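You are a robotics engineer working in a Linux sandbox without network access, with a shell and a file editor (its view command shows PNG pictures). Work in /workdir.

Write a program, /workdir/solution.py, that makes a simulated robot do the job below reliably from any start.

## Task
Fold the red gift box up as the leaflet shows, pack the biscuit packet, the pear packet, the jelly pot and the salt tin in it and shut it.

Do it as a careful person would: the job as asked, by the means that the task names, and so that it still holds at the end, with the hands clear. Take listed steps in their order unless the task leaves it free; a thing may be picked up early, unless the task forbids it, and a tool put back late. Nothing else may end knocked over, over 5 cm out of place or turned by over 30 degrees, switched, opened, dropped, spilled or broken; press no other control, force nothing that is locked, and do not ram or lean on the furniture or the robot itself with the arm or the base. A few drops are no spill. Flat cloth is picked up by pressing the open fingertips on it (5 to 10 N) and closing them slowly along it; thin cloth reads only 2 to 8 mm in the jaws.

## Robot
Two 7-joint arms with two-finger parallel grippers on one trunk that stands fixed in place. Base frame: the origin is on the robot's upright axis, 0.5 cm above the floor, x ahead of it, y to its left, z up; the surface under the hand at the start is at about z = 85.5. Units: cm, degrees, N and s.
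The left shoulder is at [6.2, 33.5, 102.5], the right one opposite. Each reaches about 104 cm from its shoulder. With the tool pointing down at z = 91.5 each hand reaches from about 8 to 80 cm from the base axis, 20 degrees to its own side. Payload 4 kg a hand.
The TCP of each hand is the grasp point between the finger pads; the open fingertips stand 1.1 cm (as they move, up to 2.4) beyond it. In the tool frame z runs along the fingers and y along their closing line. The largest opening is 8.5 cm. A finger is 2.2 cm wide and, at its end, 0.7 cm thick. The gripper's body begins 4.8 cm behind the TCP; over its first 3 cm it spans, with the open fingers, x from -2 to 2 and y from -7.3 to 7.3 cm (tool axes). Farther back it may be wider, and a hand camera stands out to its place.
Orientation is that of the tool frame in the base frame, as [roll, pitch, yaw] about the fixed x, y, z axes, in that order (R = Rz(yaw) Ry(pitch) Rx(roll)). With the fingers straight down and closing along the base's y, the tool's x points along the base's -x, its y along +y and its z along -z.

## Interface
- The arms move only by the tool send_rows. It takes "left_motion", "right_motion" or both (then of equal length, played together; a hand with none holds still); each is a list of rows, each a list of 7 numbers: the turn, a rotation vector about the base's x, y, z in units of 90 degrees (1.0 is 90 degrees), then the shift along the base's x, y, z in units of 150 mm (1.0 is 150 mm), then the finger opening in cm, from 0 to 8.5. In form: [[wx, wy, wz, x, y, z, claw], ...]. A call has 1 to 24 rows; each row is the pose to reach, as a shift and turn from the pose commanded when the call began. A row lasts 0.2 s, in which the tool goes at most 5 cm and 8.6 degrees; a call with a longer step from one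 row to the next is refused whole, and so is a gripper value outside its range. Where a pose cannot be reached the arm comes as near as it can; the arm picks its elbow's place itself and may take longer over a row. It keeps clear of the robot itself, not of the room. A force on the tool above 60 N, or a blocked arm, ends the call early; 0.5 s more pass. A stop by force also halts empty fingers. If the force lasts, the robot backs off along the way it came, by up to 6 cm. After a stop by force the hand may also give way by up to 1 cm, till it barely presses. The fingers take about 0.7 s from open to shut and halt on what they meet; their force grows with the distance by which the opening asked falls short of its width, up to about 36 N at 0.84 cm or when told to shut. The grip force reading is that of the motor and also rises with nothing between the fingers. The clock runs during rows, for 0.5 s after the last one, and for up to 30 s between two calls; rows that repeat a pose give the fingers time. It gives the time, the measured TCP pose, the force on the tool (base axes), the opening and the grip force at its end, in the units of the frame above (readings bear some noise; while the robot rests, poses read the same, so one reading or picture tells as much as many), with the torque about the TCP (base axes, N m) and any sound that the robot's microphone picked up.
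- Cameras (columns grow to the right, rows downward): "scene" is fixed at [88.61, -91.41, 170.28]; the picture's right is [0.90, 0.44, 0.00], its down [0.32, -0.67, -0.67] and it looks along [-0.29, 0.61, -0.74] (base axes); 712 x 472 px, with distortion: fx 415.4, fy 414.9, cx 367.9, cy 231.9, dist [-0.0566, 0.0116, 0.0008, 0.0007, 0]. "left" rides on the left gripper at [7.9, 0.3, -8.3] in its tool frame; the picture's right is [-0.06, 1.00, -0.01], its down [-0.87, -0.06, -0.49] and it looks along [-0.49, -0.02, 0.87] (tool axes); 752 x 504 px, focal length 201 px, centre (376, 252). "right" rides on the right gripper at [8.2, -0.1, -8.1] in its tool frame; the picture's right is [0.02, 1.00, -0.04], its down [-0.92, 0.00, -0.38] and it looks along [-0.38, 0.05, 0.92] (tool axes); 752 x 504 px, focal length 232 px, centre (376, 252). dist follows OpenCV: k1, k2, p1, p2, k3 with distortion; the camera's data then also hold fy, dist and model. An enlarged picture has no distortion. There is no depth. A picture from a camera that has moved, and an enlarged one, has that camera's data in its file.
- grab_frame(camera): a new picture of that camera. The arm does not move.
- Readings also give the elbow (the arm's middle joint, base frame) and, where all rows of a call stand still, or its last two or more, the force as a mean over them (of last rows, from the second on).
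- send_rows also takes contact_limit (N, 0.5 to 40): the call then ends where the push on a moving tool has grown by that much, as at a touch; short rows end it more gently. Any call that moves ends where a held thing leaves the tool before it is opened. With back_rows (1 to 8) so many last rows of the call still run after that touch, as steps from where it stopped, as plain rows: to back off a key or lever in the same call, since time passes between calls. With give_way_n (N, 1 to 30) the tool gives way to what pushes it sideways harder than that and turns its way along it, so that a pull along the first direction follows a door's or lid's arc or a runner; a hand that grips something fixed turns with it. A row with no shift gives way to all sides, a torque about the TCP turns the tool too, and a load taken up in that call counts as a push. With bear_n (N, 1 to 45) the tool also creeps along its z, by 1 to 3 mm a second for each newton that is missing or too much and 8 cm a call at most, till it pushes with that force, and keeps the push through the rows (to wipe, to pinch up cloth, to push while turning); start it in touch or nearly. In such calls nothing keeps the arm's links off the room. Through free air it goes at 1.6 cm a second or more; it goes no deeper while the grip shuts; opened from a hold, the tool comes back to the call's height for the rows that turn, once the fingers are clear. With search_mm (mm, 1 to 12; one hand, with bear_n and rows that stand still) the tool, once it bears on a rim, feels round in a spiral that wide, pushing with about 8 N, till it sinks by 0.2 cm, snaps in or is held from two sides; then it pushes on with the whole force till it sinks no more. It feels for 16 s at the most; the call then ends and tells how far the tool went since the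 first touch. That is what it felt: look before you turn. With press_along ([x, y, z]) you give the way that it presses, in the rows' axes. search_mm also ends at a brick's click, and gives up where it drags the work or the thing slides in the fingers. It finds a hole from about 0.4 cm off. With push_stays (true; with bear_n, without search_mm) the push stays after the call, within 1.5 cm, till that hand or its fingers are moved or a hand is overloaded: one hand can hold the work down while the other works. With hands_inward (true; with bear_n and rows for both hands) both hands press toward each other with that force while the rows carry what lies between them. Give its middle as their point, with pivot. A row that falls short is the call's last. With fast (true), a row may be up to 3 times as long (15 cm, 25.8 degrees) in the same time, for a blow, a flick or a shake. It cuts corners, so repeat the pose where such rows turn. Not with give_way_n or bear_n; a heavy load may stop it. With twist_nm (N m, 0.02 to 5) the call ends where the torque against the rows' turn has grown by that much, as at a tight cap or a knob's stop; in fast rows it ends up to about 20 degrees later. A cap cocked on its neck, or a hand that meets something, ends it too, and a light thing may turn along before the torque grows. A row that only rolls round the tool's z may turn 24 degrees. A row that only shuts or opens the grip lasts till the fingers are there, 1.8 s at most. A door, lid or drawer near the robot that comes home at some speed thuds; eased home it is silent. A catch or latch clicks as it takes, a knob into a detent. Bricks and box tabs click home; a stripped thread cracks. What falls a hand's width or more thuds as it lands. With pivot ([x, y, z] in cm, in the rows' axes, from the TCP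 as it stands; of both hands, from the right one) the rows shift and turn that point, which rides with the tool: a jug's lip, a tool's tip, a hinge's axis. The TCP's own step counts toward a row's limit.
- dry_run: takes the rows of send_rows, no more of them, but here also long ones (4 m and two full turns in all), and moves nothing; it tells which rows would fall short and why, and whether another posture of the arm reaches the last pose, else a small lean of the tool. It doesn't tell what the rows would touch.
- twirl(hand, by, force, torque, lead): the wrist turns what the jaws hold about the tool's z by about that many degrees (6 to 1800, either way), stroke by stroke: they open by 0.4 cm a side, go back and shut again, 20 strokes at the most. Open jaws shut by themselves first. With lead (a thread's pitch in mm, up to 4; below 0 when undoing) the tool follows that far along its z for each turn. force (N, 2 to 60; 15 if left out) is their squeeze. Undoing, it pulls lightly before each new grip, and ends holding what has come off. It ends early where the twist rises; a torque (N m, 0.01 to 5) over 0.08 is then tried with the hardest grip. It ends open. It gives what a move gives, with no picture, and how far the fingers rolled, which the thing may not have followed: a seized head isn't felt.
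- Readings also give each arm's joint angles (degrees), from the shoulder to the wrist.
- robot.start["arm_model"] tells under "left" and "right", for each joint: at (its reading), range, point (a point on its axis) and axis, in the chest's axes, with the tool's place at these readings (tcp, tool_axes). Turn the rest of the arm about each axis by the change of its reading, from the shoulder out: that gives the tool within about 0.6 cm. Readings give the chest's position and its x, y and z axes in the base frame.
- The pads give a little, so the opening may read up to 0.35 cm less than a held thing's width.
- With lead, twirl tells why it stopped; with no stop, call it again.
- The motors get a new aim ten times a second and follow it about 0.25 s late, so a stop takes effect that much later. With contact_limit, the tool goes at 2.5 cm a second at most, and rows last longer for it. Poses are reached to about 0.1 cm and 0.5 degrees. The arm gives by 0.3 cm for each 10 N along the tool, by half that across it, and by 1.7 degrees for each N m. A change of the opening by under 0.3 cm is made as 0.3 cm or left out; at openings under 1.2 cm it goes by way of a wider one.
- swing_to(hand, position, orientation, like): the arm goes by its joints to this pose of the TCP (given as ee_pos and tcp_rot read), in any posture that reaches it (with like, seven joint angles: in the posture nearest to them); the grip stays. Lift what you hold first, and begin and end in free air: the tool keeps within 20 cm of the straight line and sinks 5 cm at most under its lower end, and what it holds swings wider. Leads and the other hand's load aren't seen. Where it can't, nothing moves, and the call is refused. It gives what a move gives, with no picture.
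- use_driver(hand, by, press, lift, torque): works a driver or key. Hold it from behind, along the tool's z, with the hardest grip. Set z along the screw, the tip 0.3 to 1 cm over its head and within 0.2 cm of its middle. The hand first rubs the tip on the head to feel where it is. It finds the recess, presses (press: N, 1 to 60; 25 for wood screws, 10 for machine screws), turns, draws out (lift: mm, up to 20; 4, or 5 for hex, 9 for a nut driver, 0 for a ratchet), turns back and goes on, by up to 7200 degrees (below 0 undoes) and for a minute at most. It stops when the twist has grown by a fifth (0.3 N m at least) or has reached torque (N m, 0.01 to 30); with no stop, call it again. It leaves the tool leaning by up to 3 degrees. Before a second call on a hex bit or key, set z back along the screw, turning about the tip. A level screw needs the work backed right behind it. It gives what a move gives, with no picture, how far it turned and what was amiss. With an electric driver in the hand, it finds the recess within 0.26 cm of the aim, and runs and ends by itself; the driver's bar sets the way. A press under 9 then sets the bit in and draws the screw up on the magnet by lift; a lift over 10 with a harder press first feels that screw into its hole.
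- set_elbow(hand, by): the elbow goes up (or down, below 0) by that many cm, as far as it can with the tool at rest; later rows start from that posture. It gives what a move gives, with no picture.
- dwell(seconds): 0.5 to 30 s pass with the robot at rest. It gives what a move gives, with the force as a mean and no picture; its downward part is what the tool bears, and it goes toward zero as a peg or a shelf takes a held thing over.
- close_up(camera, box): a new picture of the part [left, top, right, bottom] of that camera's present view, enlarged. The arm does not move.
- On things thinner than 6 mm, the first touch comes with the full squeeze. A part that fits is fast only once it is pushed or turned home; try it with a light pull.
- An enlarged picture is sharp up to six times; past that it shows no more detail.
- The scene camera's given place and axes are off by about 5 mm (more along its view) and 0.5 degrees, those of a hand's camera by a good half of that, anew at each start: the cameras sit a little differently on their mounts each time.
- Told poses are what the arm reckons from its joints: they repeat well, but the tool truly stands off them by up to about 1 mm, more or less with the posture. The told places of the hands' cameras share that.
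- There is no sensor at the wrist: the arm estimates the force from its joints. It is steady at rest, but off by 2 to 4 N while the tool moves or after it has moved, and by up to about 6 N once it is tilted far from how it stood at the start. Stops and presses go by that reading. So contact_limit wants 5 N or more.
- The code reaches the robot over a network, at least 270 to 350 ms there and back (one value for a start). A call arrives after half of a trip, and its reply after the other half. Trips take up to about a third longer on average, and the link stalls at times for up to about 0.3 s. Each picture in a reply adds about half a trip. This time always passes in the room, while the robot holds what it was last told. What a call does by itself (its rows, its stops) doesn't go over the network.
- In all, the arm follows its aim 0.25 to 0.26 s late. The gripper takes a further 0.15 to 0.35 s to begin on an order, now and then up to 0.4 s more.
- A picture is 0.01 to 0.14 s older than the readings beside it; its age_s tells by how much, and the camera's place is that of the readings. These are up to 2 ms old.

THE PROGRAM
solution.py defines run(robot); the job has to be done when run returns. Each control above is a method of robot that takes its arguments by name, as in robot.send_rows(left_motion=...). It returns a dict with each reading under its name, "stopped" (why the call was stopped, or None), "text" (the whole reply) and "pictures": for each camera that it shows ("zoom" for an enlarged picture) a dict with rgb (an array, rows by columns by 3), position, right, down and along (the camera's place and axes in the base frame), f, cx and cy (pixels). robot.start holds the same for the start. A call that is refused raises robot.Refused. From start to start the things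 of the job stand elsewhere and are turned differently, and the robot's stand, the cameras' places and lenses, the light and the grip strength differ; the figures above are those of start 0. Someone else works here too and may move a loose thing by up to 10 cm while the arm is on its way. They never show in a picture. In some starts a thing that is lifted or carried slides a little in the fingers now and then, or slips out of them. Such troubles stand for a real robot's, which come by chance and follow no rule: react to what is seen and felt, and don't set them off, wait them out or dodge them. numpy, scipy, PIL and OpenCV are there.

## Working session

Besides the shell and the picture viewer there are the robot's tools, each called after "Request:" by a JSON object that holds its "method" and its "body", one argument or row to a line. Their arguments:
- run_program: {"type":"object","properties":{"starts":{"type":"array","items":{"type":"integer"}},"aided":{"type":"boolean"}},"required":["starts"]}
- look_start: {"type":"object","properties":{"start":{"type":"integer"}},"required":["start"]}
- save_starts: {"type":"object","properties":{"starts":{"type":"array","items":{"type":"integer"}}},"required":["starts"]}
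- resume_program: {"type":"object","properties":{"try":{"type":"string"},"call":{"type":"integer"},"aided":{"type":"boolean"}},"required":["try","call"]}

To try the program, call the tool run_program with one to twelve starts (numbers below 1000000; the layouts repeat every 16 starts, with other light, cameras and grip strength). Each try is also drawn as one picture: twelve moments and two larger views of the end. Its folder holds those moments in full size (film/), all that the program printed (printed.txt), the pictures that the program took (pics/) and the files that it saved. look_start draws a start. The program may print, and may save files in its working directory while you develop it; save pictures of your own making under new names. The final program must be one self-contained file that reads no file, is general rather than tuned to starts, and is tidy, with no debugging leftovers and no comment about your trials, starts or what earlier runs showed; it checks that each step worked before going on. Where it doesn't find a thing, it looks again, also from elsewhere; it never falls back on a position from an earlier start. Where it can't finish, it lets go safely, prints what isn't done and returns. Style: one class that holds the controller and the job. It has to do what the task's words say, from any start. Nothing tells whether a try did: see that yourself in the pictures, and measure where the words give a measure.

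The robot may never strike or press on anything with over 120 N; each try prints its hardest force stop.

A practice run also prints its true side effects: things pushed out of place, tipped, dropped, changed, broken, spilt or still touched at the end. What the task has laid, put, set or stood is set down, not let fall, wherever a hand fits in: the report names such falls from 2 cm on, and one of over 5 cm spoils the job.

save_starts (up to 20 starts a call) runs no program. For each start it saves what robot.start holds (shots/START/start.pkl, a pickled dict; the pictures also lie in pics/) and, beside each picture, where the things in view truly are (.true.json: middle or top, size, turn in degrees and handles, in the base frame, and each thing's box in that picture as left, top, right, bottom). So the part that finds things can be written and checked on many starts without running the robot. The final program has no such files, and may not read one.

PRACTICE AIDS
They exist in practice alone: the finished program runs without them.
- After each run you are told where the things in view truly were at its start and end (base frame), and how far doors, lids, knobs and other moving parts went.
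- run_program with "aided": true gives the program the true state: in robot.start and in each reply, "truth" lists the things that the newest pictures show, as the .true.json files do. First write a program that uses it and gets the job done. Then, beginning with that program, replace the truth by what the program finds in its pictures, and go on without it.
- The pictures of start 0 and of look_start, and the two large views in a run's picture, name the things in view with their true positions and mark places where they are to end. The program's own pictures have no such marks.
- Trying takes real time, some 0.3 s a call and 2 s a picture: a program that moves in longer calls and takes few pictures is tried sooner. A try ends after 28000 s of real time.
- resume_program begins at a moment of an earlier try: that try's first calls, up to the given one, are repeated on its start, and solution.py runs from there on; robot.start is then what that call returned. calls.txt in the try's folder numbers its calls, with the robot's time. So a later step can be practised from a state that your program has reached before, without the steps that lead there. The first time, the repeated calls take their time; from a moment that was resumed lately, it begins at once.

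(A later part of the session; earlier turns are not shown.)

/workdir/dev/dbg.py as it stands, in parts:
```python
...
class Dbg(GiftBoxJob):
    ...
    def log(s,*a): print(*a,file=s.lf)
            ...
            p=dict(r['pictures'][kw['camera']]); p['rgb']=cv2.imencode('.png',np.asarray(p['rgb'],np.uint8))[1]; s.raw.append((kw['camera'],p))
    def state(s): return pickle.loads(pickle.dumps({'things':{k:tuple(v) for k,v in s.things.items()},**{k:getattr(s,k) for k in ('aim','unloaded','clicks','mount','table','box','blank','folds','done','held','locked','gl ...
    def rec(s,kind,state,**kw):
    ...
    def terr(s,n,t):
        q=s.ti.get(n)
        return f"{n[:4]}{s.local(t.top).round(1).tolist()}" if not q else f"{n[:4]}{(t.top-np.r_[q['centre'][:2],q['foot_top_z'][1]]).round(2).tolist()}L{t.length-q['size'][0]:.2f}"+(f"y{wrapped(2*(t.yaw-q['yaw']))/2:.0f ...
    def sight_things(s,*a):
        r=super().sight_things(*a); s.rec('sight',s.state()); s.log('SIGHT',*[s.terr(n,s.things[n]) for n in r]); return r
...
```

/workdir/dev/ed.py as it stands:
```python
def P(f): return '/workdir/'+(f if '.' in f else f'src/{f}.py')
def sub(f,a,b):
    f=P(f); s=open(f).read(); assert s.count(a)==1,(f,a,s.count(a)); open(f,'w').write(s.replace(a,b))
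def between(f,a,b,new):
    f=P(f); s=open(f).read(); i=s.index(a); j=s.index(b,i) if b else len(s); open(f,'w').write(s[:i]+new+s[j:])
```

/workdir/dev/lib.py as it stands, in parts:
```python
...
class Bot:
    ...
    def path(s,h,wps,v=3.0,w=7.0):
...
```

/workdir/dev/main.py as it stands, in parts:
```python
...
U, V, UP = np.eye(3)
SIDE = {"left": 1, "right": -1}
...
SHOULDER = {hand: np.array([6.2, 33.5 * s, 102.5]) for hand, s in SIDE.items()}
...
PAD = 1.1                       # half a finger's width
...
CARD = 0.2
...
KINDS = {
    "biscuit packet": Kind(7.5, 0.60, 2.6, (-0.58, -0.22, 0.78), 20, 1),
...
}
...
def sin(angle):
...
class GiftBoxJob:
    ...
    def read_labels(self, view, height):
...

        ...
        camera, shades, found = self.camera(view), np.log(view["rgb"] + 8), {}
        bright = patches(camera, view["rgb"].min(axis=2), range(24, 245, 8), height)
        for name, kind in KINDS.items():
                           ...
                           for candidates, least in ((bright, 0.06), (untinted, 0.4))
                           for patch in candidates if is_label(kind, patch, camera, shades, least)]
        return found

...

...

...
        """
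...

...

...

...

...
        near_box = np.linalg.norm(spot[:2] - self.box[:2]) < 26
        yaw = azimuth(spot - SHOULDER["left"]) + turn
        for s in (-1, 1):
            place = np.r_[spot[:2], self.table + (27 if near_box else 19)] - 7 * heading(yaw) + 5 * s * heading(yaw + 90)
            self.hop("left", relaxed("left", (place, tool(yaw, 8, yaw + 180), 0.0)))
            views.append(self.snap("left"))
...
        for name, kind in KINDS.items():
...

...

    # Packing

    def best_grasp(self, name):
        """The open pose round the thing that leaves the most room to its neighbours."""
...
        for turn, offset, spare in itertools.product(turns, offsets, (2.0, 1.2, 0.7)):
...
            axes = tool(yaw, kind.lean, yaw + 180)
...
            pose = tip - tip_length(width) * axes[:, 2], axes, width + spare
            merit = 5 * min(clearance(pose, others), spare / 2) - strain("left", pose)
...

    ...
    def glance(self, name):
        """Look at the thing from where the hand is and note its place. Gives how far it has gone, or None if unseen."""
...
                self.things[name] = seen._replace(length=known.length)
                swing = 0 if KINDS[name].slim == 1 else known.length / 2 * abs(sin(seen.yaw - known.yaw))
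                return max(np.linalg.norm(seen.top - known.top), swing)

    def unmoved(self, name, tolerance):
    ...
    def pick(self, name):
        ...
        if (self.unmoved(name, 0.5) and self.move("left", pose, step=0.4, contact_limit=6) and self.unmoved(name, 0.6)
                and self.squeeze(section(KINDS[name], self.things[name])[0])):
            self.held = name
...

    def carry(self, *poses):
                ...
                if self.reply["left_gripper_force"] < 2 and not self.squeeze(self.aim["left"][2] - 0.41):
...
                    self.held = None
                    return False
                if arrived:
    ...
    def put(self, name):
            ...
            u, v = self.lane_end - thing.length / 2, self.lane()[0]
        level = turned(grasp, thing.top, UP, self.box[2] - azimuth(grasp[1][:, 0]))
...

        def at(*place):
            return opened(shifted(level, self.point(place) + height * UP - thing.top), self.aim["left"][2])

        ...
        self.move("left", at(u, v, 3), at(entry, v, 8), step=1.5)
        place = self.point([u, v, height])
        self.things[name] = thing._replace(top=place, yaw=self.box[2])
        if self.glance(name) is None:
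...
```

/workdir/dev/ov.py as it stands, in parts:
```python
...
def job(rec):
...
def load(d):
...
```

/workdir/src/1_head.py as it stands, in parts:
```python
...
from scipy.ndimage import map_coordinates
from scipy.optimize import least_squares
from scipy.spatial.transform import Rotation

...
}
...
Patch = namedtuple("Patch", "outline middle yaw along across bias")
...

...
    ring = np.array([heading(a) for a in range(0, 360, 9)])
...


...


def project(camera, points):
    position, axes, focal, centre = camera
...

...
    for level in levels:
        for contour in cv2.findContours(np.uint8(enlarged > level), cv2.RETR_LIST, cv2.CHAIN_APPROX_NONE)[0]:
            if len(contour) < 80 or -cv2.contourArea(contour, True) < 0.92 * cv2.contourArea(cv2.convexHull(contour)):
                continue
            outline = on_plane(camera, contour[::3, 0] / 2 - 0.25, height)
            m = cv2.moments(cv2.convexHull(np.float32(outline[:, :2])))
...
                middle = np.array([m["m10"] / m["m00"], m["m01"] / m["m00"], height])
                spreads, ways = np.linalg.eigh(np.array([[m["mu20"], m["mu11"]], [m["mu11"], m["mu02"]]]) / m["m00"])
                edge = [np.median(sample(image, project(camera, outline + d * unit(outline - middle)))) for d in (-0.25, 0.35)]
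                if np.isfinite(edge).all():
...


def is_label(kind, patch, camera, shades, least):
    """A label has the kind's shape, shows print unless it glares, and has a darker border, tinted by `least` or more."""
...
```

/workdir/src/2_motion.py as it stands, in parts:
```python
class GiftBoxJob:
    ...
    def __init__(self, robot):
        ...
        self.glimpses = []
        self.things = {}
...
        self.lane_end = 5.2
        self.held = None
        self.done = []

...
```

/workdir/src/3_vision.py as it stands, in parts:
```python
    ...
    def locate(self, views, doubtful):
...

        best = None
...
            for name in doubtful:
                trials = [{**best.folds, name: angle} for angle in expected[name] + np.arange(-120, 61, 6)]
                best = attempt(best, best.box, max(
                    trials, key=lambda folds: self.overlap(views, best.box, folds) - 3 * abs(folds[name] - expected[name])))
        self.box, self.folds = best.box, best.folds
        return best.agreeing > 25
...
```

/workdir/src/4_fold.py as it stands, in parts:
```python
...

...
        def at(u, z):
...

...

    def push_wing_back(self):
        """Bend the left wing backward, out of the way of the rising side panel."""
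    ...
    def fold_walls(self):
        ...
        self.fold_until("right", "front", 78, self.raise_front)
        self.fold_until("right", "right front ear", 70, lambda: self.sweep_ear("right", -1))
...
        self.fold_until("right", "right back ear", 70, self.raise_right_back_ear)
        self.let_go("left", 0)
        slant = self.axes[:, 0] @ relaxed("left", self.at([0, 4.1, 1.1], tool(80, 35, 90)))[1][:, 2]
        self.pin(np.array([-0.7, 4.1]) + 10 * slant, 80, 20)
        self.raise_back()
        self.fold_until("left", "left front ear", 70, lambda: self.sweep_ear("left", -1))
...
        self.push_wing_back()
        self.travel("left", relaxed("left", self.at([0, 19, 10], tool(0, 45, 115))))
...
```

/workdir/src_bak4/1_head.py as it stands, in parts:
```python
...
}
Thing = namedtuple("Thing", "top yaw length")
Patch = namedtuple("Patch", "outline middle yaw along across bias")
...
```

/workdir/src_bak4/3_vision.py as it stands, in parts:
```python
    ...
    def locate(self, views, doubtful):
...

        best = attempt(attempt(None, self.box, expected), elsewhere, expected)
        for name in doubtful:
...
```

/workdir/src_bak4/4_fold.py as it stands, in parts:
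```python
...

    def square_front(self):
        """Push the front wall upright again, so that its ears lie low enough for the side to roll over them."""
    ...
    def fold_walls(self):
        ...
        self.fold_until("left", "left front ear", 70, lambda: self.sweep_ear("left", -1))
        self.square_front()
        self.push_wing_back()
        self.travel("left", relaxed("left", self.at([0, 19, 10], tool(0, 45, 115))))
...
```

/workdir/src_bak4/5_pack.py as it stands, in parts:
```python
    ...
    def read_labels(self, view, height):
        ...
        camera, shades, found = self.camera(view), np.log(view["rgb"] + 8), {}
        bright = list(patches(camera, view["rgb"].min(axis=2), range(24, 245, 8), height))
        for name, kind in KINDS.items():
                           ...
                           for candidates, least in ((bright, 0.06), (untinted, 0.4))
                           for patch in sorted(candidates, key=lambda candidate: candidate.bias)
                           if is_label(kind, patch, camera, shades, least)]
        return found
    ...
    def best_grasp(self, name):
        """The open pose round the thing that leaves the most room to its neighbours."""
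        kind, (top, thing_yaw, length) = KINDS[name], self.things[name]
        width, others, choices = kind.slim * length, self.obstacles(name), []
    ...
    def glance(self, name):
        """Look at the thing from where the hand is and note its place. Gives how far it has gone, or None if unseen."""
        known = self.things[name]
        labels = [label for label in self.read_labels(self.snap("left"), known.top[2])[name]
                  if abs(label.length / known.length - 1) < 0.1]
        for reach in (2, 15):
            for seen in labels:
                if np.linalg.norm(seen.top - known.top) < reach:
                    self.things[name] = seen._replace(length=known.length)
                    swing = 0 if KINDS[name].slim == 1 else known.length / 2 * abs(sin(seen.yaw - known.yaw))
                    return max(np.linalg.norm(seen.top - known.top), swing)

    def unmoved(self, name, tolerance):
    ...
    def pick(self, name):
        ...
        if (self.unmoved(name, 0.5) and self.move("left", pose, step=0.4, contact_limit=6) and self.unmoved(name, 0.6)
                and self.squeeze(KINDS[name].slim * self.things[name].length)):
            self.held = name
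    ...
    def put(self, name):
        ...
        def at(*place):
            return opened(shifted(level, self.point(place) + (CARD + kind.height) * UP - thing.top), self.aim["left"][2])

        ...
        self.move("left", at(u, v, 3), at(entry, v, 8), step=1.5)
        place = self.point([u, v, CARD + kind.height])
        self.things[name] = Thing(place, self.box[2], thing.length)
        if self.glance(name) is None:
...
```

View /workdir/pics/m.png

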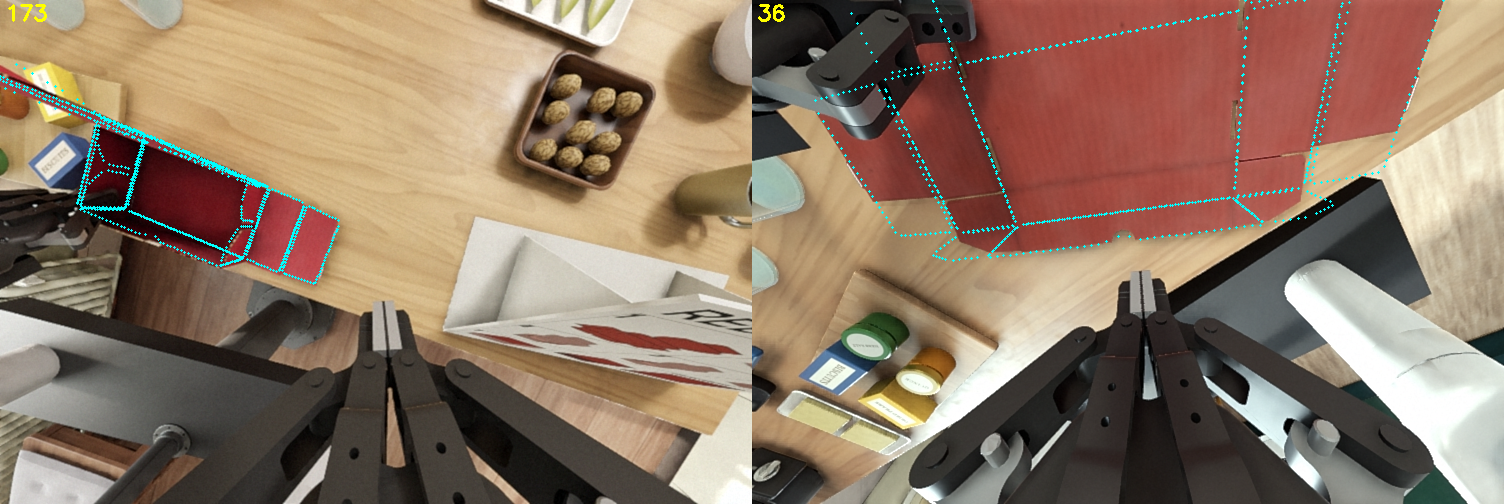

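```bash
cd /workdir && python3 - <<'E'
import sys; sys.path.insert(0,'dev')
from ed import *
between('3_vision','        best = attempt(attempt(None, self.box, expected), elsewhere, expected)','        self.box, self.folds = best.box, best.folds','''        best = None
        for box in self.box, elsewhere:
            best = attempt(best, box, expected)
            for name in doubtful:
                trials = [{**best.folds, name: angle} for angle in expected[name] + np.arange(-120, 61, 6)]
                best = attempt(best, best.box, max(
                    trials, key=lambda folds: self.overlap(views, best.box, folds) - 3 * abs(folds[name] - expected[name])))
''')
between('4_fold','    def square_front(self):','    def push_wing_back','''    def square_front(self, hand):
        """Push the front wall upright again, so that its ears lie low and out of the way."""
        def at(u, z):
            return relaxed(hand, self.at([u, 5 * SIDE[hand], z], tool(0, 20 * (hand == "left"), 160), corner=(PAD, 0)))

        self.travel(hand, at(-9, 9))
        self.move(hand, at(-9, 4.5), at(-7.5, 4.5), step=1.5)
        self.move(hand, at(-6.1, 4.5), step=0.3)
        self.move(hand, at(-9, 4.5), at(-8, 10))

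''')
sub('4_fold','        self.square_front()\n','        self.square_front("left")\n')
sub('4_fold','''lambda: self.sweep_ear("right", -1))
''','''lambda: self.sweep_ear("right", -1))
        self.square_front("right")
''')
sub('4_fold','np.array([-1, 4.1])','np.array([-0.7, 4.1])')
# tumbled things
sub('1_head','from scipy.spatial','from scipy.optimize import least_squares\nfrom scipy.spatial')
sub('1_head','''Thing = namedtuple("Thing", "top yaw length")''','''Thing = namedtuple("Thing", "top yaw length roll", defaults=[0])  # roll: 90 on its side, 180 label down''')
sub('1_head','''def project(camera, points):''','''def body(kind, thing):
    """Points on a thing's edges."""
    ring = np.array([heading(a) for a in range(0, 360, 9)])
    face = ring if kind.slim == 1 else ring / np.abs(ring).max(axis=1, keepdims=True) * [1, kind.slim, 0]
    points = np.vstack([thing.length / 2 * face + s * kind.height / 2 * UP for s in (1, -1)])
    points = points @ (rotation(UP, thing.yaw) @ rotation(U, thing.roll)).T
    return thing.top + points - points[:, 2].max() * UP


def section(kind, thing):
    """A thing's width and height as it lies."""
    upright = kind.slim * thing.length, kind.height
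    return upright[::-1] if thing.roll == 90 else upright


def project(camera, points):''')
between('1_head','def patches(','def is_label','''def patches(camera, image, levels, height, largest=30):
    """Convex patches above each level, up to an area; first come those whose level halves their edge."""
    enlarged, found = cv2.resize(image, None, fx=2, fy=2), []
    for level in levels:
        for contour in cv2.findContours(np.uint8(enlarged > level), cv2.RETR_LIST, cv2.CHAIN_APPROX_NONE)[0]:
            if len(contour) < 80 or -cv2.contourArea(contour, True) < 0.92 * cv2.contourArea(cv2.convexHull(contour)):
                continue
            outline = on_plane(camera, contour[::3, 0] / 2 - 0.25, height)
            m = cv2.moments(cv2.convexHull(np.float32(outline[:, :2])))
            if 3 < m["m00"] < largest:
                middle = np.array([m["m10"] / m["m00"], m["m01"] / m["m00"], height])
                spreads, ways = np.linalg.eigh(np.array([[m["mu20"], m["mu11"]], [m["mu11"], m["mu02"]]]) / m["m00"])
                edge = [np.median(sample(image, project(camera, outline + d * unit(outline - middle)))) for d in (-0.25, 0.35)]
                if np.isfinite(edge).all():
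                    found.append(Patch(outline, middle, azimuth(ways[:, 1]), *np.sqrt(spreads[::-1]), abs(level - np.mean(edge))))
    return sorted(found, key=lambda patch: patch.bias)


''')
sub('5_pack','list(patches(camera, view["rgb"].min(axis=2), range(24, 245, 8), height))','patches(camera, view["rgb"].min(axis=2), range(24, 245, 8), height)')
sub('5_pack','''                           for patch in sorted(candidates, key=lambda candidate: candidate.bias)
                           if is_label(kind, patch, camera, shades, least)]''','''                           for patch in candidates if is_label(kind, patch, camera, shades, least)]''')
between('5_pack','    def sight_things(','    # Packing','''    def match_body(self, name, views):
        """How a thing that shows no label may lie, by the outline of its colour, the best match first.

        From one view alone, it is taken to keep its height and its side up.
        """
        kind, known, level = KINDS[name], self.things[name], self.table + 2
        cameras, ways = [self.camera(view) for view in views], np.array([heading(a) for a in range(0, 360, 15)])
        blobs = [patches(camera, np.log(view["rgb"] + 8) @ np.float32(kind.tint), np.arange(-0.2, 1.6, 0.1), level, 70)
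                 for camera, view in zip(cameras, views)]

        def placed(state):
            return Thing(np.r_[state[1:], known.top[2]][:3], state[0], known.length, roll)

        def misfit(state):
            outlines = [on_plane(camera, project(camera, body(kind, placed(state))), level) for camera in cameras]
            return np.concatenate([(outline @ ways.T).max(axis=0) - (blob.outline @ ways.T).max(axis=0)
                                   for outline, blob in zip(outlines, group)])

        matches = []
        for *group, roll in itertools.product(*blobs, (90, 180) if len(views) > 1 else [known.roll]):
            if np.linalg.norm(group[0].middle - group[-1].middle) < 2.5 and 0.2 < group[0].along / known.length < 0.45:
                result = least_squares(misfit, np.r_[group[0].yaw, group[0].middle][:2 + len(views)], max_nfev=10)
                thing, error = placed(result.x), np.sqrt(np.mean(result.fun ** 2))
                if error < 0.25 and -0.8 < thing.top[2] - section(kind, thing)[1] - self.table < 4.5:
                    matches.append((error, thing))
        return [thing for _, thing in sorted(matches, key=lambda match: match[0])]

    def sight_things(self, spot, turn):
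        """Look down on a spot from two places, and note the things near it that both pictures agree on."""
        views, fixed = [], {}
        near_box = np.linalg.norm(spot[:2] - self.box[:2]) < 26
        yaw = azimuth(spot - SHOULDER["left"]) + turn
        for s in (-1, 1):
            place = np.r_[spot[:2], self.table + (27 if near_box else 19)] - 7 * heading(yaw) + 5 * s * heading(yaw + 90)
            self.hop("left", relaxed("left", (place, tool(yaw, 8, yaw + 180), 0.0)))
            views.append(self.snap("left"))
        eyes, labels = [self.camera(view)[0] for view in views], [self.read_labels(view, self.table + 4) for view in views]
        for name, kind in KINDS.items():
            seen = [self.triangulate(kind, eyes, pair) for pair in itertools.product(labels[0][name], labels[1][name])]
            for thing in seen + (self.match_body(name, views) if name in self.fallen else []):
                if thing and np.linalg.norm((thing.top - spot)[:2]) < 20:
                    fixed.setdefault(name, thing)
        self.things.update(fixed)
        return fixed

    def find_thing(self, name):
        """Look where the thing was last seen, round the box, by the other things and all over, till it is right below."""
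        spots = sorted(self.glimpses, key=lambda spot: np.linalg.norm(spot - np.median(self.glimpses, axis=0)))
        by_box = [self.point([-2, v, 0]) for v in (16, 0)]
        if name in self.things:
            spots = [self.things[name].top, *by_box, self.things[name].top, self.things[name].top] + spots
        spots += by_box + [np.array([x, y, 0.0]) for y in (10, 30, 50) for x in (42, 60)]
        for spot, turn in zip(spots, itertools.cycle((0, 0, 0, 35, -35))):
            if name in self.sight_things(spot, turn):
                top = self.things[name].top
                if np.linalg.norm((top - spot)[:2]) < 7 or any(name in self.sight_things(top, way) for way in (0, 35)):
                    return
        self.require(False, f"the {name} isn't to be seen")

    def obstacles(self, but):
        """Points on the edges of the box and of the other things."""
        points = [self.edges[name][0] @ turn.T + shift for name, (turn, shift) in self.assemble(self.box, self.folds).items()]
        return np.vstack(points + [body(KINDS[name], thing) for name, thing in self.things.items() if name != but])

''')
between('5_pack','        kind, (top, thing_yaw, length) = KINDS[name], self.things[name]','            pose = tip - tip_length','''        kind, thing, others, choices = KINDS[name], self.things[name], self.obstacles(name), []
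        width, height = section(kind, thing)
        turns = range(0, 360, 10 if width == thing.length else 180)
        offsets = [0] if kind.slim == 1 else np.arange(-2, 1.6, 0.5)
        for turn, offset, spare in itertools.product(turns, offsets, (2.0, 1.2, 0.7)):
            yaw = thing.yaw + turn
            axes = tool(yaw, kind.lean, yaw + 180)
            tip = thing.top + (offset + 0.7 * sin(kind.lean)) * heading(yaw) + (0.7 + PAD * sin(kind.lean) - height) * UP
''')
sub('5_pack','''        labels = [label for label in self.read_labels(self.snap("left"), known.top[2])[name]
                  if abs(label.length / known.length - 1) < 0.1]
        for reach in (2, 15):
            for seen in labels:
                if np.linalg.norm(seen.top - known.top) < reach:
                    self.things[name] = seen._replace(length=known.length)
                    swing = 0 if KINDS[name].slim == 1 else known.length / 2 * abs(sin(seen.yaw - known.yaw))
                    return max(np.linalg.norm(seen.top - known.top), swing)
''','''        sightings = self.match_body(name, [view]) if known.roll else self.read_labels(view, known.top[2])[name]
        for reach, seen in itertools.product((2, 15), sightings):
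            if np.linalg.norm(seen.top - known.top) < reach and abs(seen.length / known.length - 1) < 0.1:
                self.things[name] = seen._replace(length=known.length)
                swing = 0 if KINDS[name].slim == 1 else known.length / 2 * abs(sin(seen.yaw - known.yaw))
                return max(np.linalg.norm(seen.top - known.top), swing)
''')
sub('5_pack','        known = self.things[name]\n','        known, view = self.things[name], self.snap("left")\n')
sub('5_pack','self.squeeze(KINDS[name].slim * self.things[name].length)','self.squeeze(section(KINDS[name], self.things[name])[0])')
sub('5_pack','''                    self.held = None
                    return False''','''                    self.fallen.add(self.held)
                    self.held = None
                    return False''')
sub('5_pack','(CARD + kind.height) * UP - thing.top','height * UP - thing.top')
sub('5_pack','''        level = turned(grasp, thing.top, UP, self.box[2] - azimuth(grasp[1][:, 0]))
''','''        level = turned(grasp, thing.top, UP, self.box[2] - azimuth(grasp[1][:, 0]))
        height = CARD + section(kind, thing)[1]
''')
sub('5_pack','self.point([u, v, CARD + kind.height])','self.point([u, v, height])')
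sub('5_pack','Thing(place, self.box[2], thing.length)','thing._replace(top=place, yaw=self.box[2])')
sub('2_motion','        self.things = {}\n','        self.things = {}\n        self.fallen = set()\n') if 'self.things = {}' in open('src/2_motion.py').read() else sub('1_head','        self.things = {}\n','        self.things = {}\n        self.fallen = set()\n')
sub('dev/dbg.py',"'glimpses','lane_end')","'glimpses','lane_end','fallen')")
sub('dev/dbg.py','''+(f"y{wrapped(2*(t.yaw-q['yaw']))/2:.0f}" if KINDS[n].slim<1 else '')''','''+(f"y{wrapped(2*(t.yaw-q['yaw']))/2:.0f}" if KINDS[n].slim<1 else '')+(f"R{t.roll}/{q['tilt']}" if t.roll or q['tilt']>5 else '')''')
E
./build; cd dev; cat > g8.py <<'E'
from ov import *
import time
d,name,lo=sys.argv[1],[k for k in M.KINDS if k.startswith(sys.argv[2])][0],int(sys.argv[3])
for r in load(d):
    if r['kind'] in('sight',) and r['n']>=lo and name in r['state']['things']:
        j=job(r); t=time.time(); m=j.match_body(name,views(r)[-2:]); q=r['ti'][name]; T=np.r_[q['centre'][:2],q['foot_top_z'][1]]
        far=[x for x in m if np.linalg.norm(x.top-T)>2.5]
        print(r['n'],len(m),[((x.top-T).round(2).tolist(),round(M.wrapped(2*(x.yaw-q['yaw']))/2),x.roll) for x in m[:2]],'far',[((x.top-T).round(0).tolist(),x.roll) for x in far[:1]],round(time.time()-t,1))
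E
OMP_NUM_THREADS=1 python3 g8.py 060_start74 pear 310
```

```text
318 2 [([0.04, -0.47, -0.68], -2, 180), ([0.05, -0.14, 0.57], -3, 90)] far [] 0.1
322 2 [([0.05, -0.49, -0.66], -2, 180), ([0.08, -0.14, 0.63], -3, 90)] far [] 0.4
326 2 [([0.03, -0.46, -0.65], -2, 180), ([0.04, -0.16, 0.5], -3, 90)] far [] 0.1
330 0 [] far [] 0.1
334 2 [([0.19, -0.5, -0.52], -2, 180), ([0.0, -0.2, 0.56], -1, 90)] far [] 0.4
338 2 [([0.03, -0.45, -0.61], -2, 180), ([0.04, -0.16, 0.54], -3, 90)] far [] 0.1
344 1 [([-0.02, -0.62, -0.59], -2, 180)] far [] 0.1
348 1 [([0.06, -0.27, 0.39], -3, 90)] far [] 0.4
352 1 [([0.03, -0.37, -0.34], -6, 180)] far [] 0.9
356 0 [] far [] 0.1
360 0 [] far [] 0.1
364 0 [] far [] 0.1
368 1 [([-0.02, -0.69, -0.42], -3, 180)] far [] 0.1
372 0 [] far [] 0.2
376 0 [] far [] 0.1
```

```bash
cd /workdir/dev; OMP_NUM_THREADS=1 python3 t_loc2.py 060_start83,060_start74,060_start78,060_start79,060_start81,060_start85,060_start86,060_start87,060_start88,060_start89,060_start91,058_start64,058_start66,058_start67,058_start68,058_start77,055_start54
```

```text
060_start83 43 r [ 2.45 -0.11  0.06] [('right front ear', 3, 0.0, True)]
060_start83 50 r [ 2.3  -0.11  0.03] [('right front ear', 4, 0.0, True)]
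060_start83 57 r [ 2.21 -0.03 -0.03] [('right front ear', 4, 0.0, True)]
060_start83 64 r [ 2.23 -0.03 -0.1 ] [('right front ear', 4, 0.0, True)]
060_start74 94 l [0.45 0.09 1.7 ] []
060_start88 85 l [ 0.43 -0.03  1.32] []
060_start89 173 r [-0.91 -0.17  2.64] []
060_start91 44 r [ 0.35 -0.02 -1.11] [('right front ear', 90, 91.3, True)]
060_start91 83 l [ 0.46 -0.03  1.01] []
058_start66 44 r [ 0.43  0.01 -0.85] [('right front ear', 90, 88.7, True)]
058_start68 44 r [ 0.4  -0.03 -1.19] [('right front ear', 90, 88.6, True)]
055_start54 43 r [ 0.38  0.03 -0.9 ] [('right front ear', 90, 87.3, True)]
055_start54 50 r [ 0.43  0.14 -0.84] [('right back ear', 51, 50.3, True)]
497 mean [ 0.03 -0.01 -0.  ] sd [0.23 0.1  0.5 ] t 0.63
```

```bash
cd /workdir; ls; wc -l src/*.py; cat build; cat src/1_head.py src/2_motion.py
```

```text
__pycache__
build
dev
jl
last
lg
mont.py
pics
res
runs
shots
sm
solution.py
src
src_bak1
src_bak2
src_bak3
src_bak4
start0
summ.py
  313 src/1_head.py
  156 src/2_motion.py
  225 src/3_vision.py
  415 src/4_fold.py
  244 src/5_pack.py
   69 src/6_shut.py
   28 src/9_tail.py
 1450 total
#!/bin/bash
cd /workdir; cat src/*.py > dev/main.py; if [ "$1" = final ]; then cp dev/main.py solution.py; else cat dev/main.py dev/dbg.py "$@" > solution.py; fi; python3 -m py_compile solution.py
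"""Fold the red gift box, pack the four things in it and shut it.

Most places are given in the box frame: the origin is on the table under the
middle of the box's floor, u runs toward the lid, v to the left and z up.
Units are cm, degrees and N.
"""
import contextlib
import functools
import itertools
import re
from collections import namedtuple

import cv2
import numpy as np
from scipy.ndimage import map_coordinates
from scipy.optimize import least_squares
from scipy.spatial.transform import Rotation

U, V, UP = np.eye(3)
SIDE = {"left": 1, "right": -1}
OTHER = {"left": "right", "right": "left"}
SHOULDER = {hand: np.array([6.2, 33.5 * s, 102.5]) for hand, s in SIDE.items()}
JOINT_SIGNS = {hand: np.resize([s, 1], 7) for hand, s in SIDE.items()}
UPPER_ARM, FOREARM, WRIST_TO_TCP = 42.0, 31.4, 31.0
NEAREST, FARTHEST = 27.0, 70.0  # usable distance from shoulder to wrist
STIFFNESS = 15.0                # N per cm that a hand is held off its aim
PAD = 1.1                       # half a finger's width
FINGER = 1.3                    # a finger's thickness above its tip
CARD = 0.2
EDGE_NOISE = 0.25               # of one outline point, allowing for errors that neighbours share
CREASE_TIME = 8.0               # a fold held this long keeps 60 % of its angle
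TIP = {"right": 15.0, "left": 22.0}  # how far each hand tips the box for the other
LID_HINGE = np.array([6.2, 0.0, 5.9])
LID = 12.0

# What is packed, in order: the usual length, width over length, height, the tint
# of the label's border, the hand's lean, and the side of the box (0 for the middle).
Kind = namedtuple("Kind", "length slim height tint lean side")
KINDS = {
    "biscuit packet": Kind(7.5, 0.60, 2.6, (-0.58, -0.22, 0.78), 20, 1),
    "pear packet": Kind(7.0, 0.57, 2.45, (0.48, 0.33, -0.81), 20, -1),
    "jelly pot": Kind(4.5, 1.0, 3.2, (0.61, 0.15, -0.78), 20, 0),
    "salt tin": Kind(4.8, 1.0, 2.6, (-0.23, 0.79, -0.56), 10, 0),
}
Thing = namedtuple("Thing", "top yaw length roll", defaults=[0])  # roll: 90 on its side, 180 label down
Patch = namedtuple("Patch", "outline middle yaw along across bias")
Fit = namedtuple("Fit", "agreeing red box folds")


def mirrored(half):
    return half + [(u, -v) for u, v in reversed(half)]


def cut_pattern():
    """The flat blank: name -> (parent, point on the hinge, outward way, outline)."""
    wall = [(6.1, 9.85), (11.93, 9.85)]
    ear = [(6.35, 9.85), (6.35, 15.1), (6.7, 15.55), (10.15, 15.55), (11.59, 13.0), (11.77, 9.85)]
    wing = [(12.15, 9.25), (12.58, 10.82), (13.7, 12.06), (15.32, 13.24), (17.18, 14.27),
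            (21.66, 14.27), (23.45, 9.25)]
    panels = {
        "floor": (None, (0, 0), (1, 0), mirrored([(-6.1, 10.05), (6.1, 10.05)])),
        "front": ("floor", (-6.1, 0), (-1, 0),
                  mirrored([(-u, v) for u, v in wall] + [(-11.93, 1.1), (-11.0, 0.5)])),
        "back": ("floor", (6.1, 0), (1, 0), mirrored(wall)),
        "lid": ("back", (11.93, 0), (1, 0), mirrored([(11.93, 9.25), (23.9, 9.25)])),
        "tuck": ("lid", (23.9, 0), (1, 0), mirrored([(23.9, 8.86), (27.6, 8.86), (29.15, 7.3)])),
    }
    for side, s in SIDE.items():
        for name, parent, hinge, outline in (
                ("front ear", "front", 9.85, [(-u, v) for u, v in ear]),
                ("back ear", "back", 9.85, ear),
                ("wing", "lid", 9.25, wing),
                ("wall", "floor", 10.1, [(-6.05, 10.05), (-6.05, 15.9), (6.05, 15.9), (6.05, 10.05)]),
                ("rim", f"{side} wall", 15.9, [(-5.9, 15.9), (-5.9, 16.35), (5.9, 16.35), (5.9, 15.9)]),
                ("lining", f"{side} rim", 16.35, [(-5.9, 16.35), (-5.6, 22.05), (5.6, 22.05), (5.9, 16.35)])):
            panels[f"{side} {name}"] = (parent, (0, s * hinge), (0, s), [(u, s * v) for u, v in outline])
    return panels


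PANELS = cut_pattern()


def sin(angle):
    return np.sin(np.radians(angle))


def cos(angle):
    return np.cos(np.radians(angle))


def unit(vector):
    return np.asarray(vector, float) / np.linalg.norm(vector, axis=-1, keepdims=True)


def heading(angle):
    return np.array([cos(angle), sin(angle), 0.0])


def azimuth(vector):
    return np.degrees(np.arctan2(vector[1], vector[0]))


def wrapped(angle):
    return (angle + 180) % 360 - 180


def rotation(axis, angle):
    return cv2.Rodrigues(unit(axis) * np.radians(angle))[0]


def tool(yaw, lean=0.0, toward=0.0):
    """Fingers down, the camera's side toward `yaw`, the wrist leaning to the azimuth `toward`."""
    return rotation(heading(toward + 90), lean) @ rotation(UP, yaw) @ np.diag([1.0, -1.0, -1.0])


def tip_length(gap):
    """How far the fingertips stand beyond the TCP at this opening."""
    return np.sqrt(5.7 ** 2 - (gap / 2 - 0.55) ** 2) - 3.27


def fingertip(pose):
    position, axes, gap = pose
    return position + axes[:, 2] * tip_length(gap)


def shifted(pose, shift):
    return pose[0] + shift, pose[1], pose[2]


def backed(pose, distance):
    return shifted(pose, -distance * pose[1][:, 2])


def over(pose):
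    """Drawn back and lifted clear of the work."""
    return shifted(backed(pose, 4.5), 4 * UP)


def opened(pose, gap):
    return pose[0], pose[1], gap


def turned(pose, point, axis, angle):
    turn = rotation(axis, angle)
    return point + turn @ (pose[0] - point), turn @ pose[1], pose[2]


def arc(pose, point, axis, angle, step=4.0):
    count = max(1, int(np.ceil(abs(angle) / step)))
    return [turned(pose, point, axis, angle * (i + 1) / count) for i in range(count)]


def arm_line(hand, pose):
    """From the shoulder to the wrist."""
    return backed(pose, WRIST_TO_TCP)[0] - SHOULDER[hand]


def stretch(hand, pose):
    return np.linalg.norm(arm_line(hand, pose))


def strain(hand, pose):
    """How far the pose lies outside the arm's easy reach and the wrist's easy twist."""
    span, twist = stretch(hand, pose), wrapped(azimuth(pose[1][:, 0]) - azimuth(arm_line(hand, pose)))
    return max(0, span - FARTHEST + 2, NEAREST + 3 - span) + max(0, abs(twist) - 145) / 5


def relaxed(hand, pose):
    """The pose, leant about the fingertip toward the shoulder as far as its reach needs."""
    tip = fingertip(pose)
    for _ in range(20):
        if stretch(hand, pose) > FARTHEST:
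            pose = turned(pose, tip, np.cross(UP, SHOULDER[hand] - tip), 2)
    return pose


def pose_of(hand, joints, gap=0.0):
    position, axes = SHOULDER[hand], np.eye(3)
    for angle, axis, length in zip(joints, (-UP, V, UP, V, UP, V, UP), (0, 0, UPPER_ARM, 0, FOREARM, 0, WRIST_TO_TCP)):
        axes = axes @ rotation(axis, angle)
        position = position + length * axes[:, 2]
    return position, axes * [-1, -1, 1], gap


def posture(hand, pose):
    """Joint angles for the pose: the elbow up, and the wrist as far from its end stops as can be."""
    line, span = arm_line(hand, pose), stretch(hand, pose)
    elbow = np.degrees(np.arccos(min(1, (span ** 2 - UPPER_ARM ** 2 - FOREARM ** 2) / (2 * UPPER_ARM * FOREARM))))
    lift = np.degrees(np.arccos(line[2] / span)) - azimuth([UPPER_ARM + FOREARM * cos(elbow), FOREARM * sin(elbow)])
    arm = [-azimuth(line), lift, 0.0, elbow]
    forearm = rotation(UP, azimuth(line)) @ rotation(V, lift + elbow)
    a, b, c = Rotation.from_matrix(forearm.T @ pose[1] * [-1, -1, 1]).as_euler("ZYZ", degrees=True)
    wrists = (a, b, c), (wrapped(a + 180), -b, wrapped(c + 180))
    return np.r_[arm, min(wrists, key=lambda wrist: max(1.25 * abs(wrist[0]), abs(wrist[2])))]


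def blendable(hand, pose):
    """Position, lean and yaw. The yaw wraps at the wrist's end stop, which blends so avoid."""
    position, axes, _ = pose
    axis = np.cross(axes[:, 2], UP)
    size = max(np.linalg.norm(axis), 1e-9)
    lean = axis / size * np.arctan2(size, -axes[2, 2])
    middle = azimuth(arm_line(hand, pose))
    yaw = middle + wrapped(azimuth(cv2.Rodrigues(-lean)[0] @ axes[:, 0]) - middle)
    return np.r_[position, lean, yaw]


def blend(hand, poses, step, turn):
    """The way on from the first pose, cut into steps of `step` cm and `turn` degrees at most."""
    path = []
    for last, pose in zip(poses, poses[1:]):
        start = blendable(hand, last)
        change = blendable(hand, pose) - start
        angle = np.degrees(np.linalg.norm(change[3:6])) + abs(change[6])
        count = 1 + int(0.999 * max(np.linalg.norm(change[:3]) / step, angle / turn))
        for mix in np.linspace(start, start + change, count + 1)[1:]:
            path.append((mix[:3], cv2.Rodrigues(mix[3:6])[0] @ tool(mix[6]), pose[2]))
    return path


def clearance(pose, points):
    """The least distance from the points to the hand: fingers, links, body, camera and wrist."""
    half = pose[2] / 2
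    low = np.array([[-PAD, half, 0], [-2, half, 3.5], [-2.5, -8, 7], [0, -2.5, 9], [-5.5, -4.5, 10.4]])
    high = np.array([[PAD, half + FINGER, 3.5], [2, half + 2.8, 7], [2.5, 7.3, 11], [9.5, 2.5, 14], [4.5, 4.5, 30]])
    seen = (points - fingertip(pose)) @ pose[1] * [1, 1, -1]
    seen[:, 1] = np.abs(seen[:, 1])
    return np.maximum(low - seen[:, None], seen[:, None] - high).max(axis=2).min()


def edge_points(outline, spacing=0.5):
    """Points along a closed outline, clear of its corners, and the way each edge runs."""
    corners = np.c_[outline, np.zeros(len(outline))]
    points, ways = [], []
    for a, b in zip(corners, np.roll(corners, -1, axis=0)):
        for distance in np.arange(0.4, np.linalg.norm(b - a) - 0.3, spacing):
            ways.append(unit(b - a))
            points.append(a + distance * ways[-1])
    return np.array(points), np.array(ways)


def body(kind, thing):
    """Points on a thing's edges."""
    ring = np.array([heading(a) for a in range(0, 360, 9)])
    face = ring if kind.slim == 1 else ring / np.abs(ring).max(axis=1, keepdims=True) * [1, kind.slim, 0]
    points = np.vstack([thing.length / 2 * face + s * kind.height / 2 * UP for s in (1, -1)])
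    points = points @ (rotation(UP, thing.yaw) @ rotation(U, thing.roll)).T
    return thing.top + points - points[:, 2].max() * UP


def section(kind, thing):
    """A thing's width and height as it lies."""
    upright = kind.slim * thing.length, kind.height
    return upright[::-1] if thing.roll == 90 else upright


def project(camera, points):
    position, axes, focal, centre = camera
    seen = (points - position) @ axes
    return np.clip(centre + focal * seen[..., :2] / np.maximum(seen[..., 2:], 0.5), -9000, 9000)


def on_plane(camera, pixels, height):
    position, axes, focal, centre = camera
    rays = np.c_[(pixels - centre) / focal, np.ones(len(pixels))] @ axes.T
    return position + rays * (height - position[2]) / np.minimum(rays[:, 2:], -0.05)


def sample(image, pixels):
    return map_coordinates(image, [pixels[..., 1], pixels[..., 0]], order=1, cval=np.nan)


def redness(rgb):
    """Above 0.25 on the red card and near 0 on wood and grey, in sun and in shade."""
    tint = np.log(rgb + 8) @ np.float32([1, -1.5, 0.5])
    return tint - np.clip(np.percentile(tint[::4, ::4], 30), -0.3, 0.25)


def patches(camera, image, levels, height, largest=30):
    """Convex patches above each level, up to an area; first come those whose level halves their edge."""
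    enlarged, found = cv2.resize(image, None, fx=2, fy=2), []
    for level in levels:
        for contour in cv2.findContours(np.uint8(enlarged > level), cv2.RETR_LIST, cv2.CHAIN_APPROX_NONE)[0]:
            if len(contour) < 80 or -cv2.contourArea(contour, True) < 0.92 * cv2.contourArea(cv2.convexHull(contour)):
                continue
            outline = on_plane(camera, contour[::3, 0] / 2 - 0.25, height)
            m = cv2.moments(cv2.convexHull(np.float32(outline[:, :2])))
            if 3 < m["m00"] < largest:
                middle = np.array([m["m10"] / m["m00"], m["m01"] / m["m00"], height])
                spreads, ways = np.linalg.eigh(np.array([[m["mu20"], m["mu11"]], [m["mu11"], m["mu02"]]]) / m["m00"])
                edge = [np.median(sample(image, project(camera, outline + d * unit(outline - middle)))) for d in (-0.25, 0.35)]
                if np.isfinite(edge).all():
                    found.append(Patch(outline, middle, azimuth(ways[:, 1]), *np.sqrt(spreads[::-1]), abs(level - np.mean(edge))))
    return sorted(found, key=lambda patch: patch.bias)


def is_label(kind, patch, camera, shades, least):
    """A label has the kind's shape, shows print unless it glares, and has a darker border, tinted by `least` or more."""
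    def colours(points):
        pixels = project(camera, points)
        return np.column_stack([sample(shades[..., k], pixels) for k in range(3)])

    if abs(np.log(patch.across / patch.along / (1 if kind.slim == 1 else 0.71 * kind.slim))) > 0.2:
        return False
    spokes = patch.outline - patch.middle
    paper = np.median(colours(patch.outline - 0.25 * unit(spokes)), axis=0)
    ink = min(colours(patch.middle + share * spokes)[:, 1].min() for share in (0.15, 0.3, 0.45))
    border = colours(patch.outline + 0.35 * unit(spokes)) - paper
    tint = border - border.mean(axis=1, keepdims=True)
    return ((ink < paper[1] - 0.08 or paper.min() > np.log(245)) and np.median(border, axis=0).min() < -0.25
            and np.mean(tint @ kind.tint > least) > 0.8 and unit(np.median(tint, axis=0)) @ kind.tint > 0.8)


class GiftBoxJob:
    """The controller and the job. A hand's pose is (TCP position, tool axes, opening)."""

    def __init__(self, robot):
        self.robot = robot
        self.reply = robot.start
        self.aim = {hand: opened(self.measured(hand), 8.5) for hand in SIDE}
        self.unloaded = {}
        self.clicks = 0
        self.mount = {name: np.zeros(7) for name in ("left", "right", "scene")}
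        self.edges = {name: edge_points(panel[3]) for name, panel in PANELS.items()}
        self.table = 85.5
        self.box = None
        self.blank = None
        self.folds = dict.fromkeys(PANELS, 0.0)
        self.locked = {"floor"}
        self.glimpses = []
        self.things = {}
        self.fallen = set()
        self.lane_end = 5.2
        self.held = None
        self.done = []

    # Frames and readings

    @property
    def axes(self):
        return rotation(UP, self.box[2])

    def point(self, place, box=None):
        x, y, yaw = self.box if box is None else box
        return np.array([x, y, self.table]) + rotation(UP, yaw) @ np.asarray(place, float)

    def local(self, point):
        return self.axes.T @ (point - self.point([0, 0, 0]))

    def at(self, place, axes, gap=0.0, corner=(0.0, 0.0), box=None):
        """The pose that puts the fingertips' point `corner` (tool x, y) at a place of the box frame."""
        axes = rotation(UP, (self.box if box is None else box)[2]) @ axes
        return self.point(place, box) - axes @ [*corner, tip_length(gap)], axes, gap

    def measured(self, hand):
        axes = Rotation.from_euler("xyz", self.reply[f"{hand}_tcp_rot"], degrees=True).as_matrix()
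        return np.array(self.reply[f"{hand}_ee_pos"], float), axes, self.gap(hand)

    def joints(self, hand):
        return JOINT_SIGNS[hand] * self.reply[f"{hand}_joint angles"]

    def gap(self, hand):
        return self.reply[f"{hand}_finger_gap"]

    def force(self, hand):
        """The force on the hand, in the box's axes."""
        return self.axes.T @ self.reply.get(f"{hand}_mean force", self.reply[f"{hand}_contact_force"])

    # Motion

    def note(self, reply):
        self.reply = reply
        self.clicks += str(reply.get("heard", "")).count("click")

    def resync(self, hand):
        self.aim[hand] = opened(self.measured(hand), self.aim[hand][2])

    def move(self, hand, *poses, step=3.0, turn=8.0, **options):
        """Go through the poses, `step` cm and `turn` degrees a row at most. False if stopped.

        Card that slides off a finger stops a call as a dropped thing does; the move then goes on.
        """
        for _ in range(8):
            position, axes, _ = self.aim[hand]
            path = blend(hand, [self.aim[hand], *poses], step, turn)
            rows = [np.r_[Rotation.from_matrix(r @ axes.T).as_rotvec(degrees=True) / 90,
                          (p - position) / 15, np.clip(gap, 0, 8.5)].tolist() for p, r, gap in path[:24]]
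            self.note(self.robot.send_rows(**{f"{hand}_motion": rows}, **options))
            self.aim[hand], poses, stop = path[len(rows) - 1], path[len(rows):], self.reply["stopped"]
            if stop or "out of reach" in self.reply["text"]:
                self.resync(hand)
            slip = re.search(r"row (\d+).*left the tool", stop or "")
            if slip and not self.held:
                poses = path[int(slip[1]) - 1:]
            elif stop or not poses:
                return not stop
        return False

    def travel(self, hand, *poses):
        """Move through free air. The fingertip goes straight; the hand turns so that no joint winds up."""
        path, last, joints = [], self.aim[hand], self.joints(hand)
        for pose in poses:
            goal = posture(hand, pose)
            for share in np.linspace(0, 1, 2 + int(np.abs(goal - joints).max() / 15))[1:-1]:
                between = pose_of(hand, joints + share * (goal - joints), pose[2])
                path.append(shifted(between, (1 - share) * fingertip(last) + share * fingertip(pose) - fingertip(between)))
            path.append(pose)
            last, joints = pose, goal
        self.move(hand, *path, step=4.0)
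        if abs(self.joints(hand)[2]) > 35 and joints[1] > 12:
            self.note(self.robot.set_elbow(hand=hand, by=30))
        if np.linalg.norm(self.measured(hand)[0] - last[0]) > 0.2:
            self.resync(hand)
            self.move(hand, last)

    def hop(self, hand, pose):
        """Travel level, at the height of the higher end."""
        rise = pose[0][2] - self.aim[hand][0][2]
        self.travel(hand, relaxed(hand, shifted(self.aim[hand] if rise > 0 else pose, abs(rise) * UP)), pose)

    def grip(self, hand, gap):
        """Set the opening; gives the opening that the fingers came to."""
        pose = opened(self.aim[hand], gap)
        self.move(hand, pose, pose)
        return self.gap(hand)

    def wait(self, seconds=CREASE_TIME):
        self.note(self.robot.dwell(seconds=seconds))

    def press(self, hand, force):
        """Bear straight down and keep doing so; the slant offsets the arm's own outward give."""
        outward = heading(azimuth(self.aim[hand][0] - SHOULDER[hand]))
        way = unit(-0.35 * outward - UP)
        self.move(hand, *[self.aim[hand]] * 5, bear_n=force, push_stays=True, press_along=way.tolist())
        self.resync(hand)
        self.unloaded[hand] = self.aim[hand]
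        self.aim[hand] = shifted(self.aim[hand], 0.8 * way * force / STIFFNESS)

    def ease(self, hand):
        """End a press without leaving its place."""
        if hand in self.unloaded:
            self.move(hand, self.unloaded.pop(hand), step=1.0)

    def let_go(self, hand, gap=2.5):
        self.ease(hand)
        if gap:
            self.grip(hand, gap)
        clear = shifted(self.aim[hand], 3 * UP)
        self.move(hand, clear, shifted(backed(clear, 4), 3 * UP), step=2.0)
        self.resync(hand)

    def park(self, hand):
        """Wait beside the box with the camera on it, and with the upper arm short of upright."""
        s = SIDE[hand]
        v, z = (24, 16) if hand == "left" else (-18, 24)
        poses = [relaxed(hand, self.at([u, v, z], tool(-25 * s, 17 - u, 150 * s))) for u in range(-8, 9)]
        pose = next((p for p in poses if posture(hand, p)[1] > 10 and stretch(hand, p) > NEAREST + 5), poses[-1])
        self.travel(hand, pose)
        self.unwind(hand, pose)

    def unwind(self, hand, pose):
        """Swing the arm to its usual posture for the pose, if it is far from that."""
        like = posture(hand, pose)
        if np.abs(like - self.joints(hand)).max() > 80:
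            orientation = Rotation.from_matrix(pose[1]).as_euler("xyz", degrees=True)
            with contextlib.suppress(self.robot.Refused):
                self.note(self.robot.swing_to(hand=hand, position=pose[0].tolist(), orientation=orientation.tolist(),
                                              like=(like * JOINT_SIGNS[hand]).tolist()))
                self.resync(hand)
```

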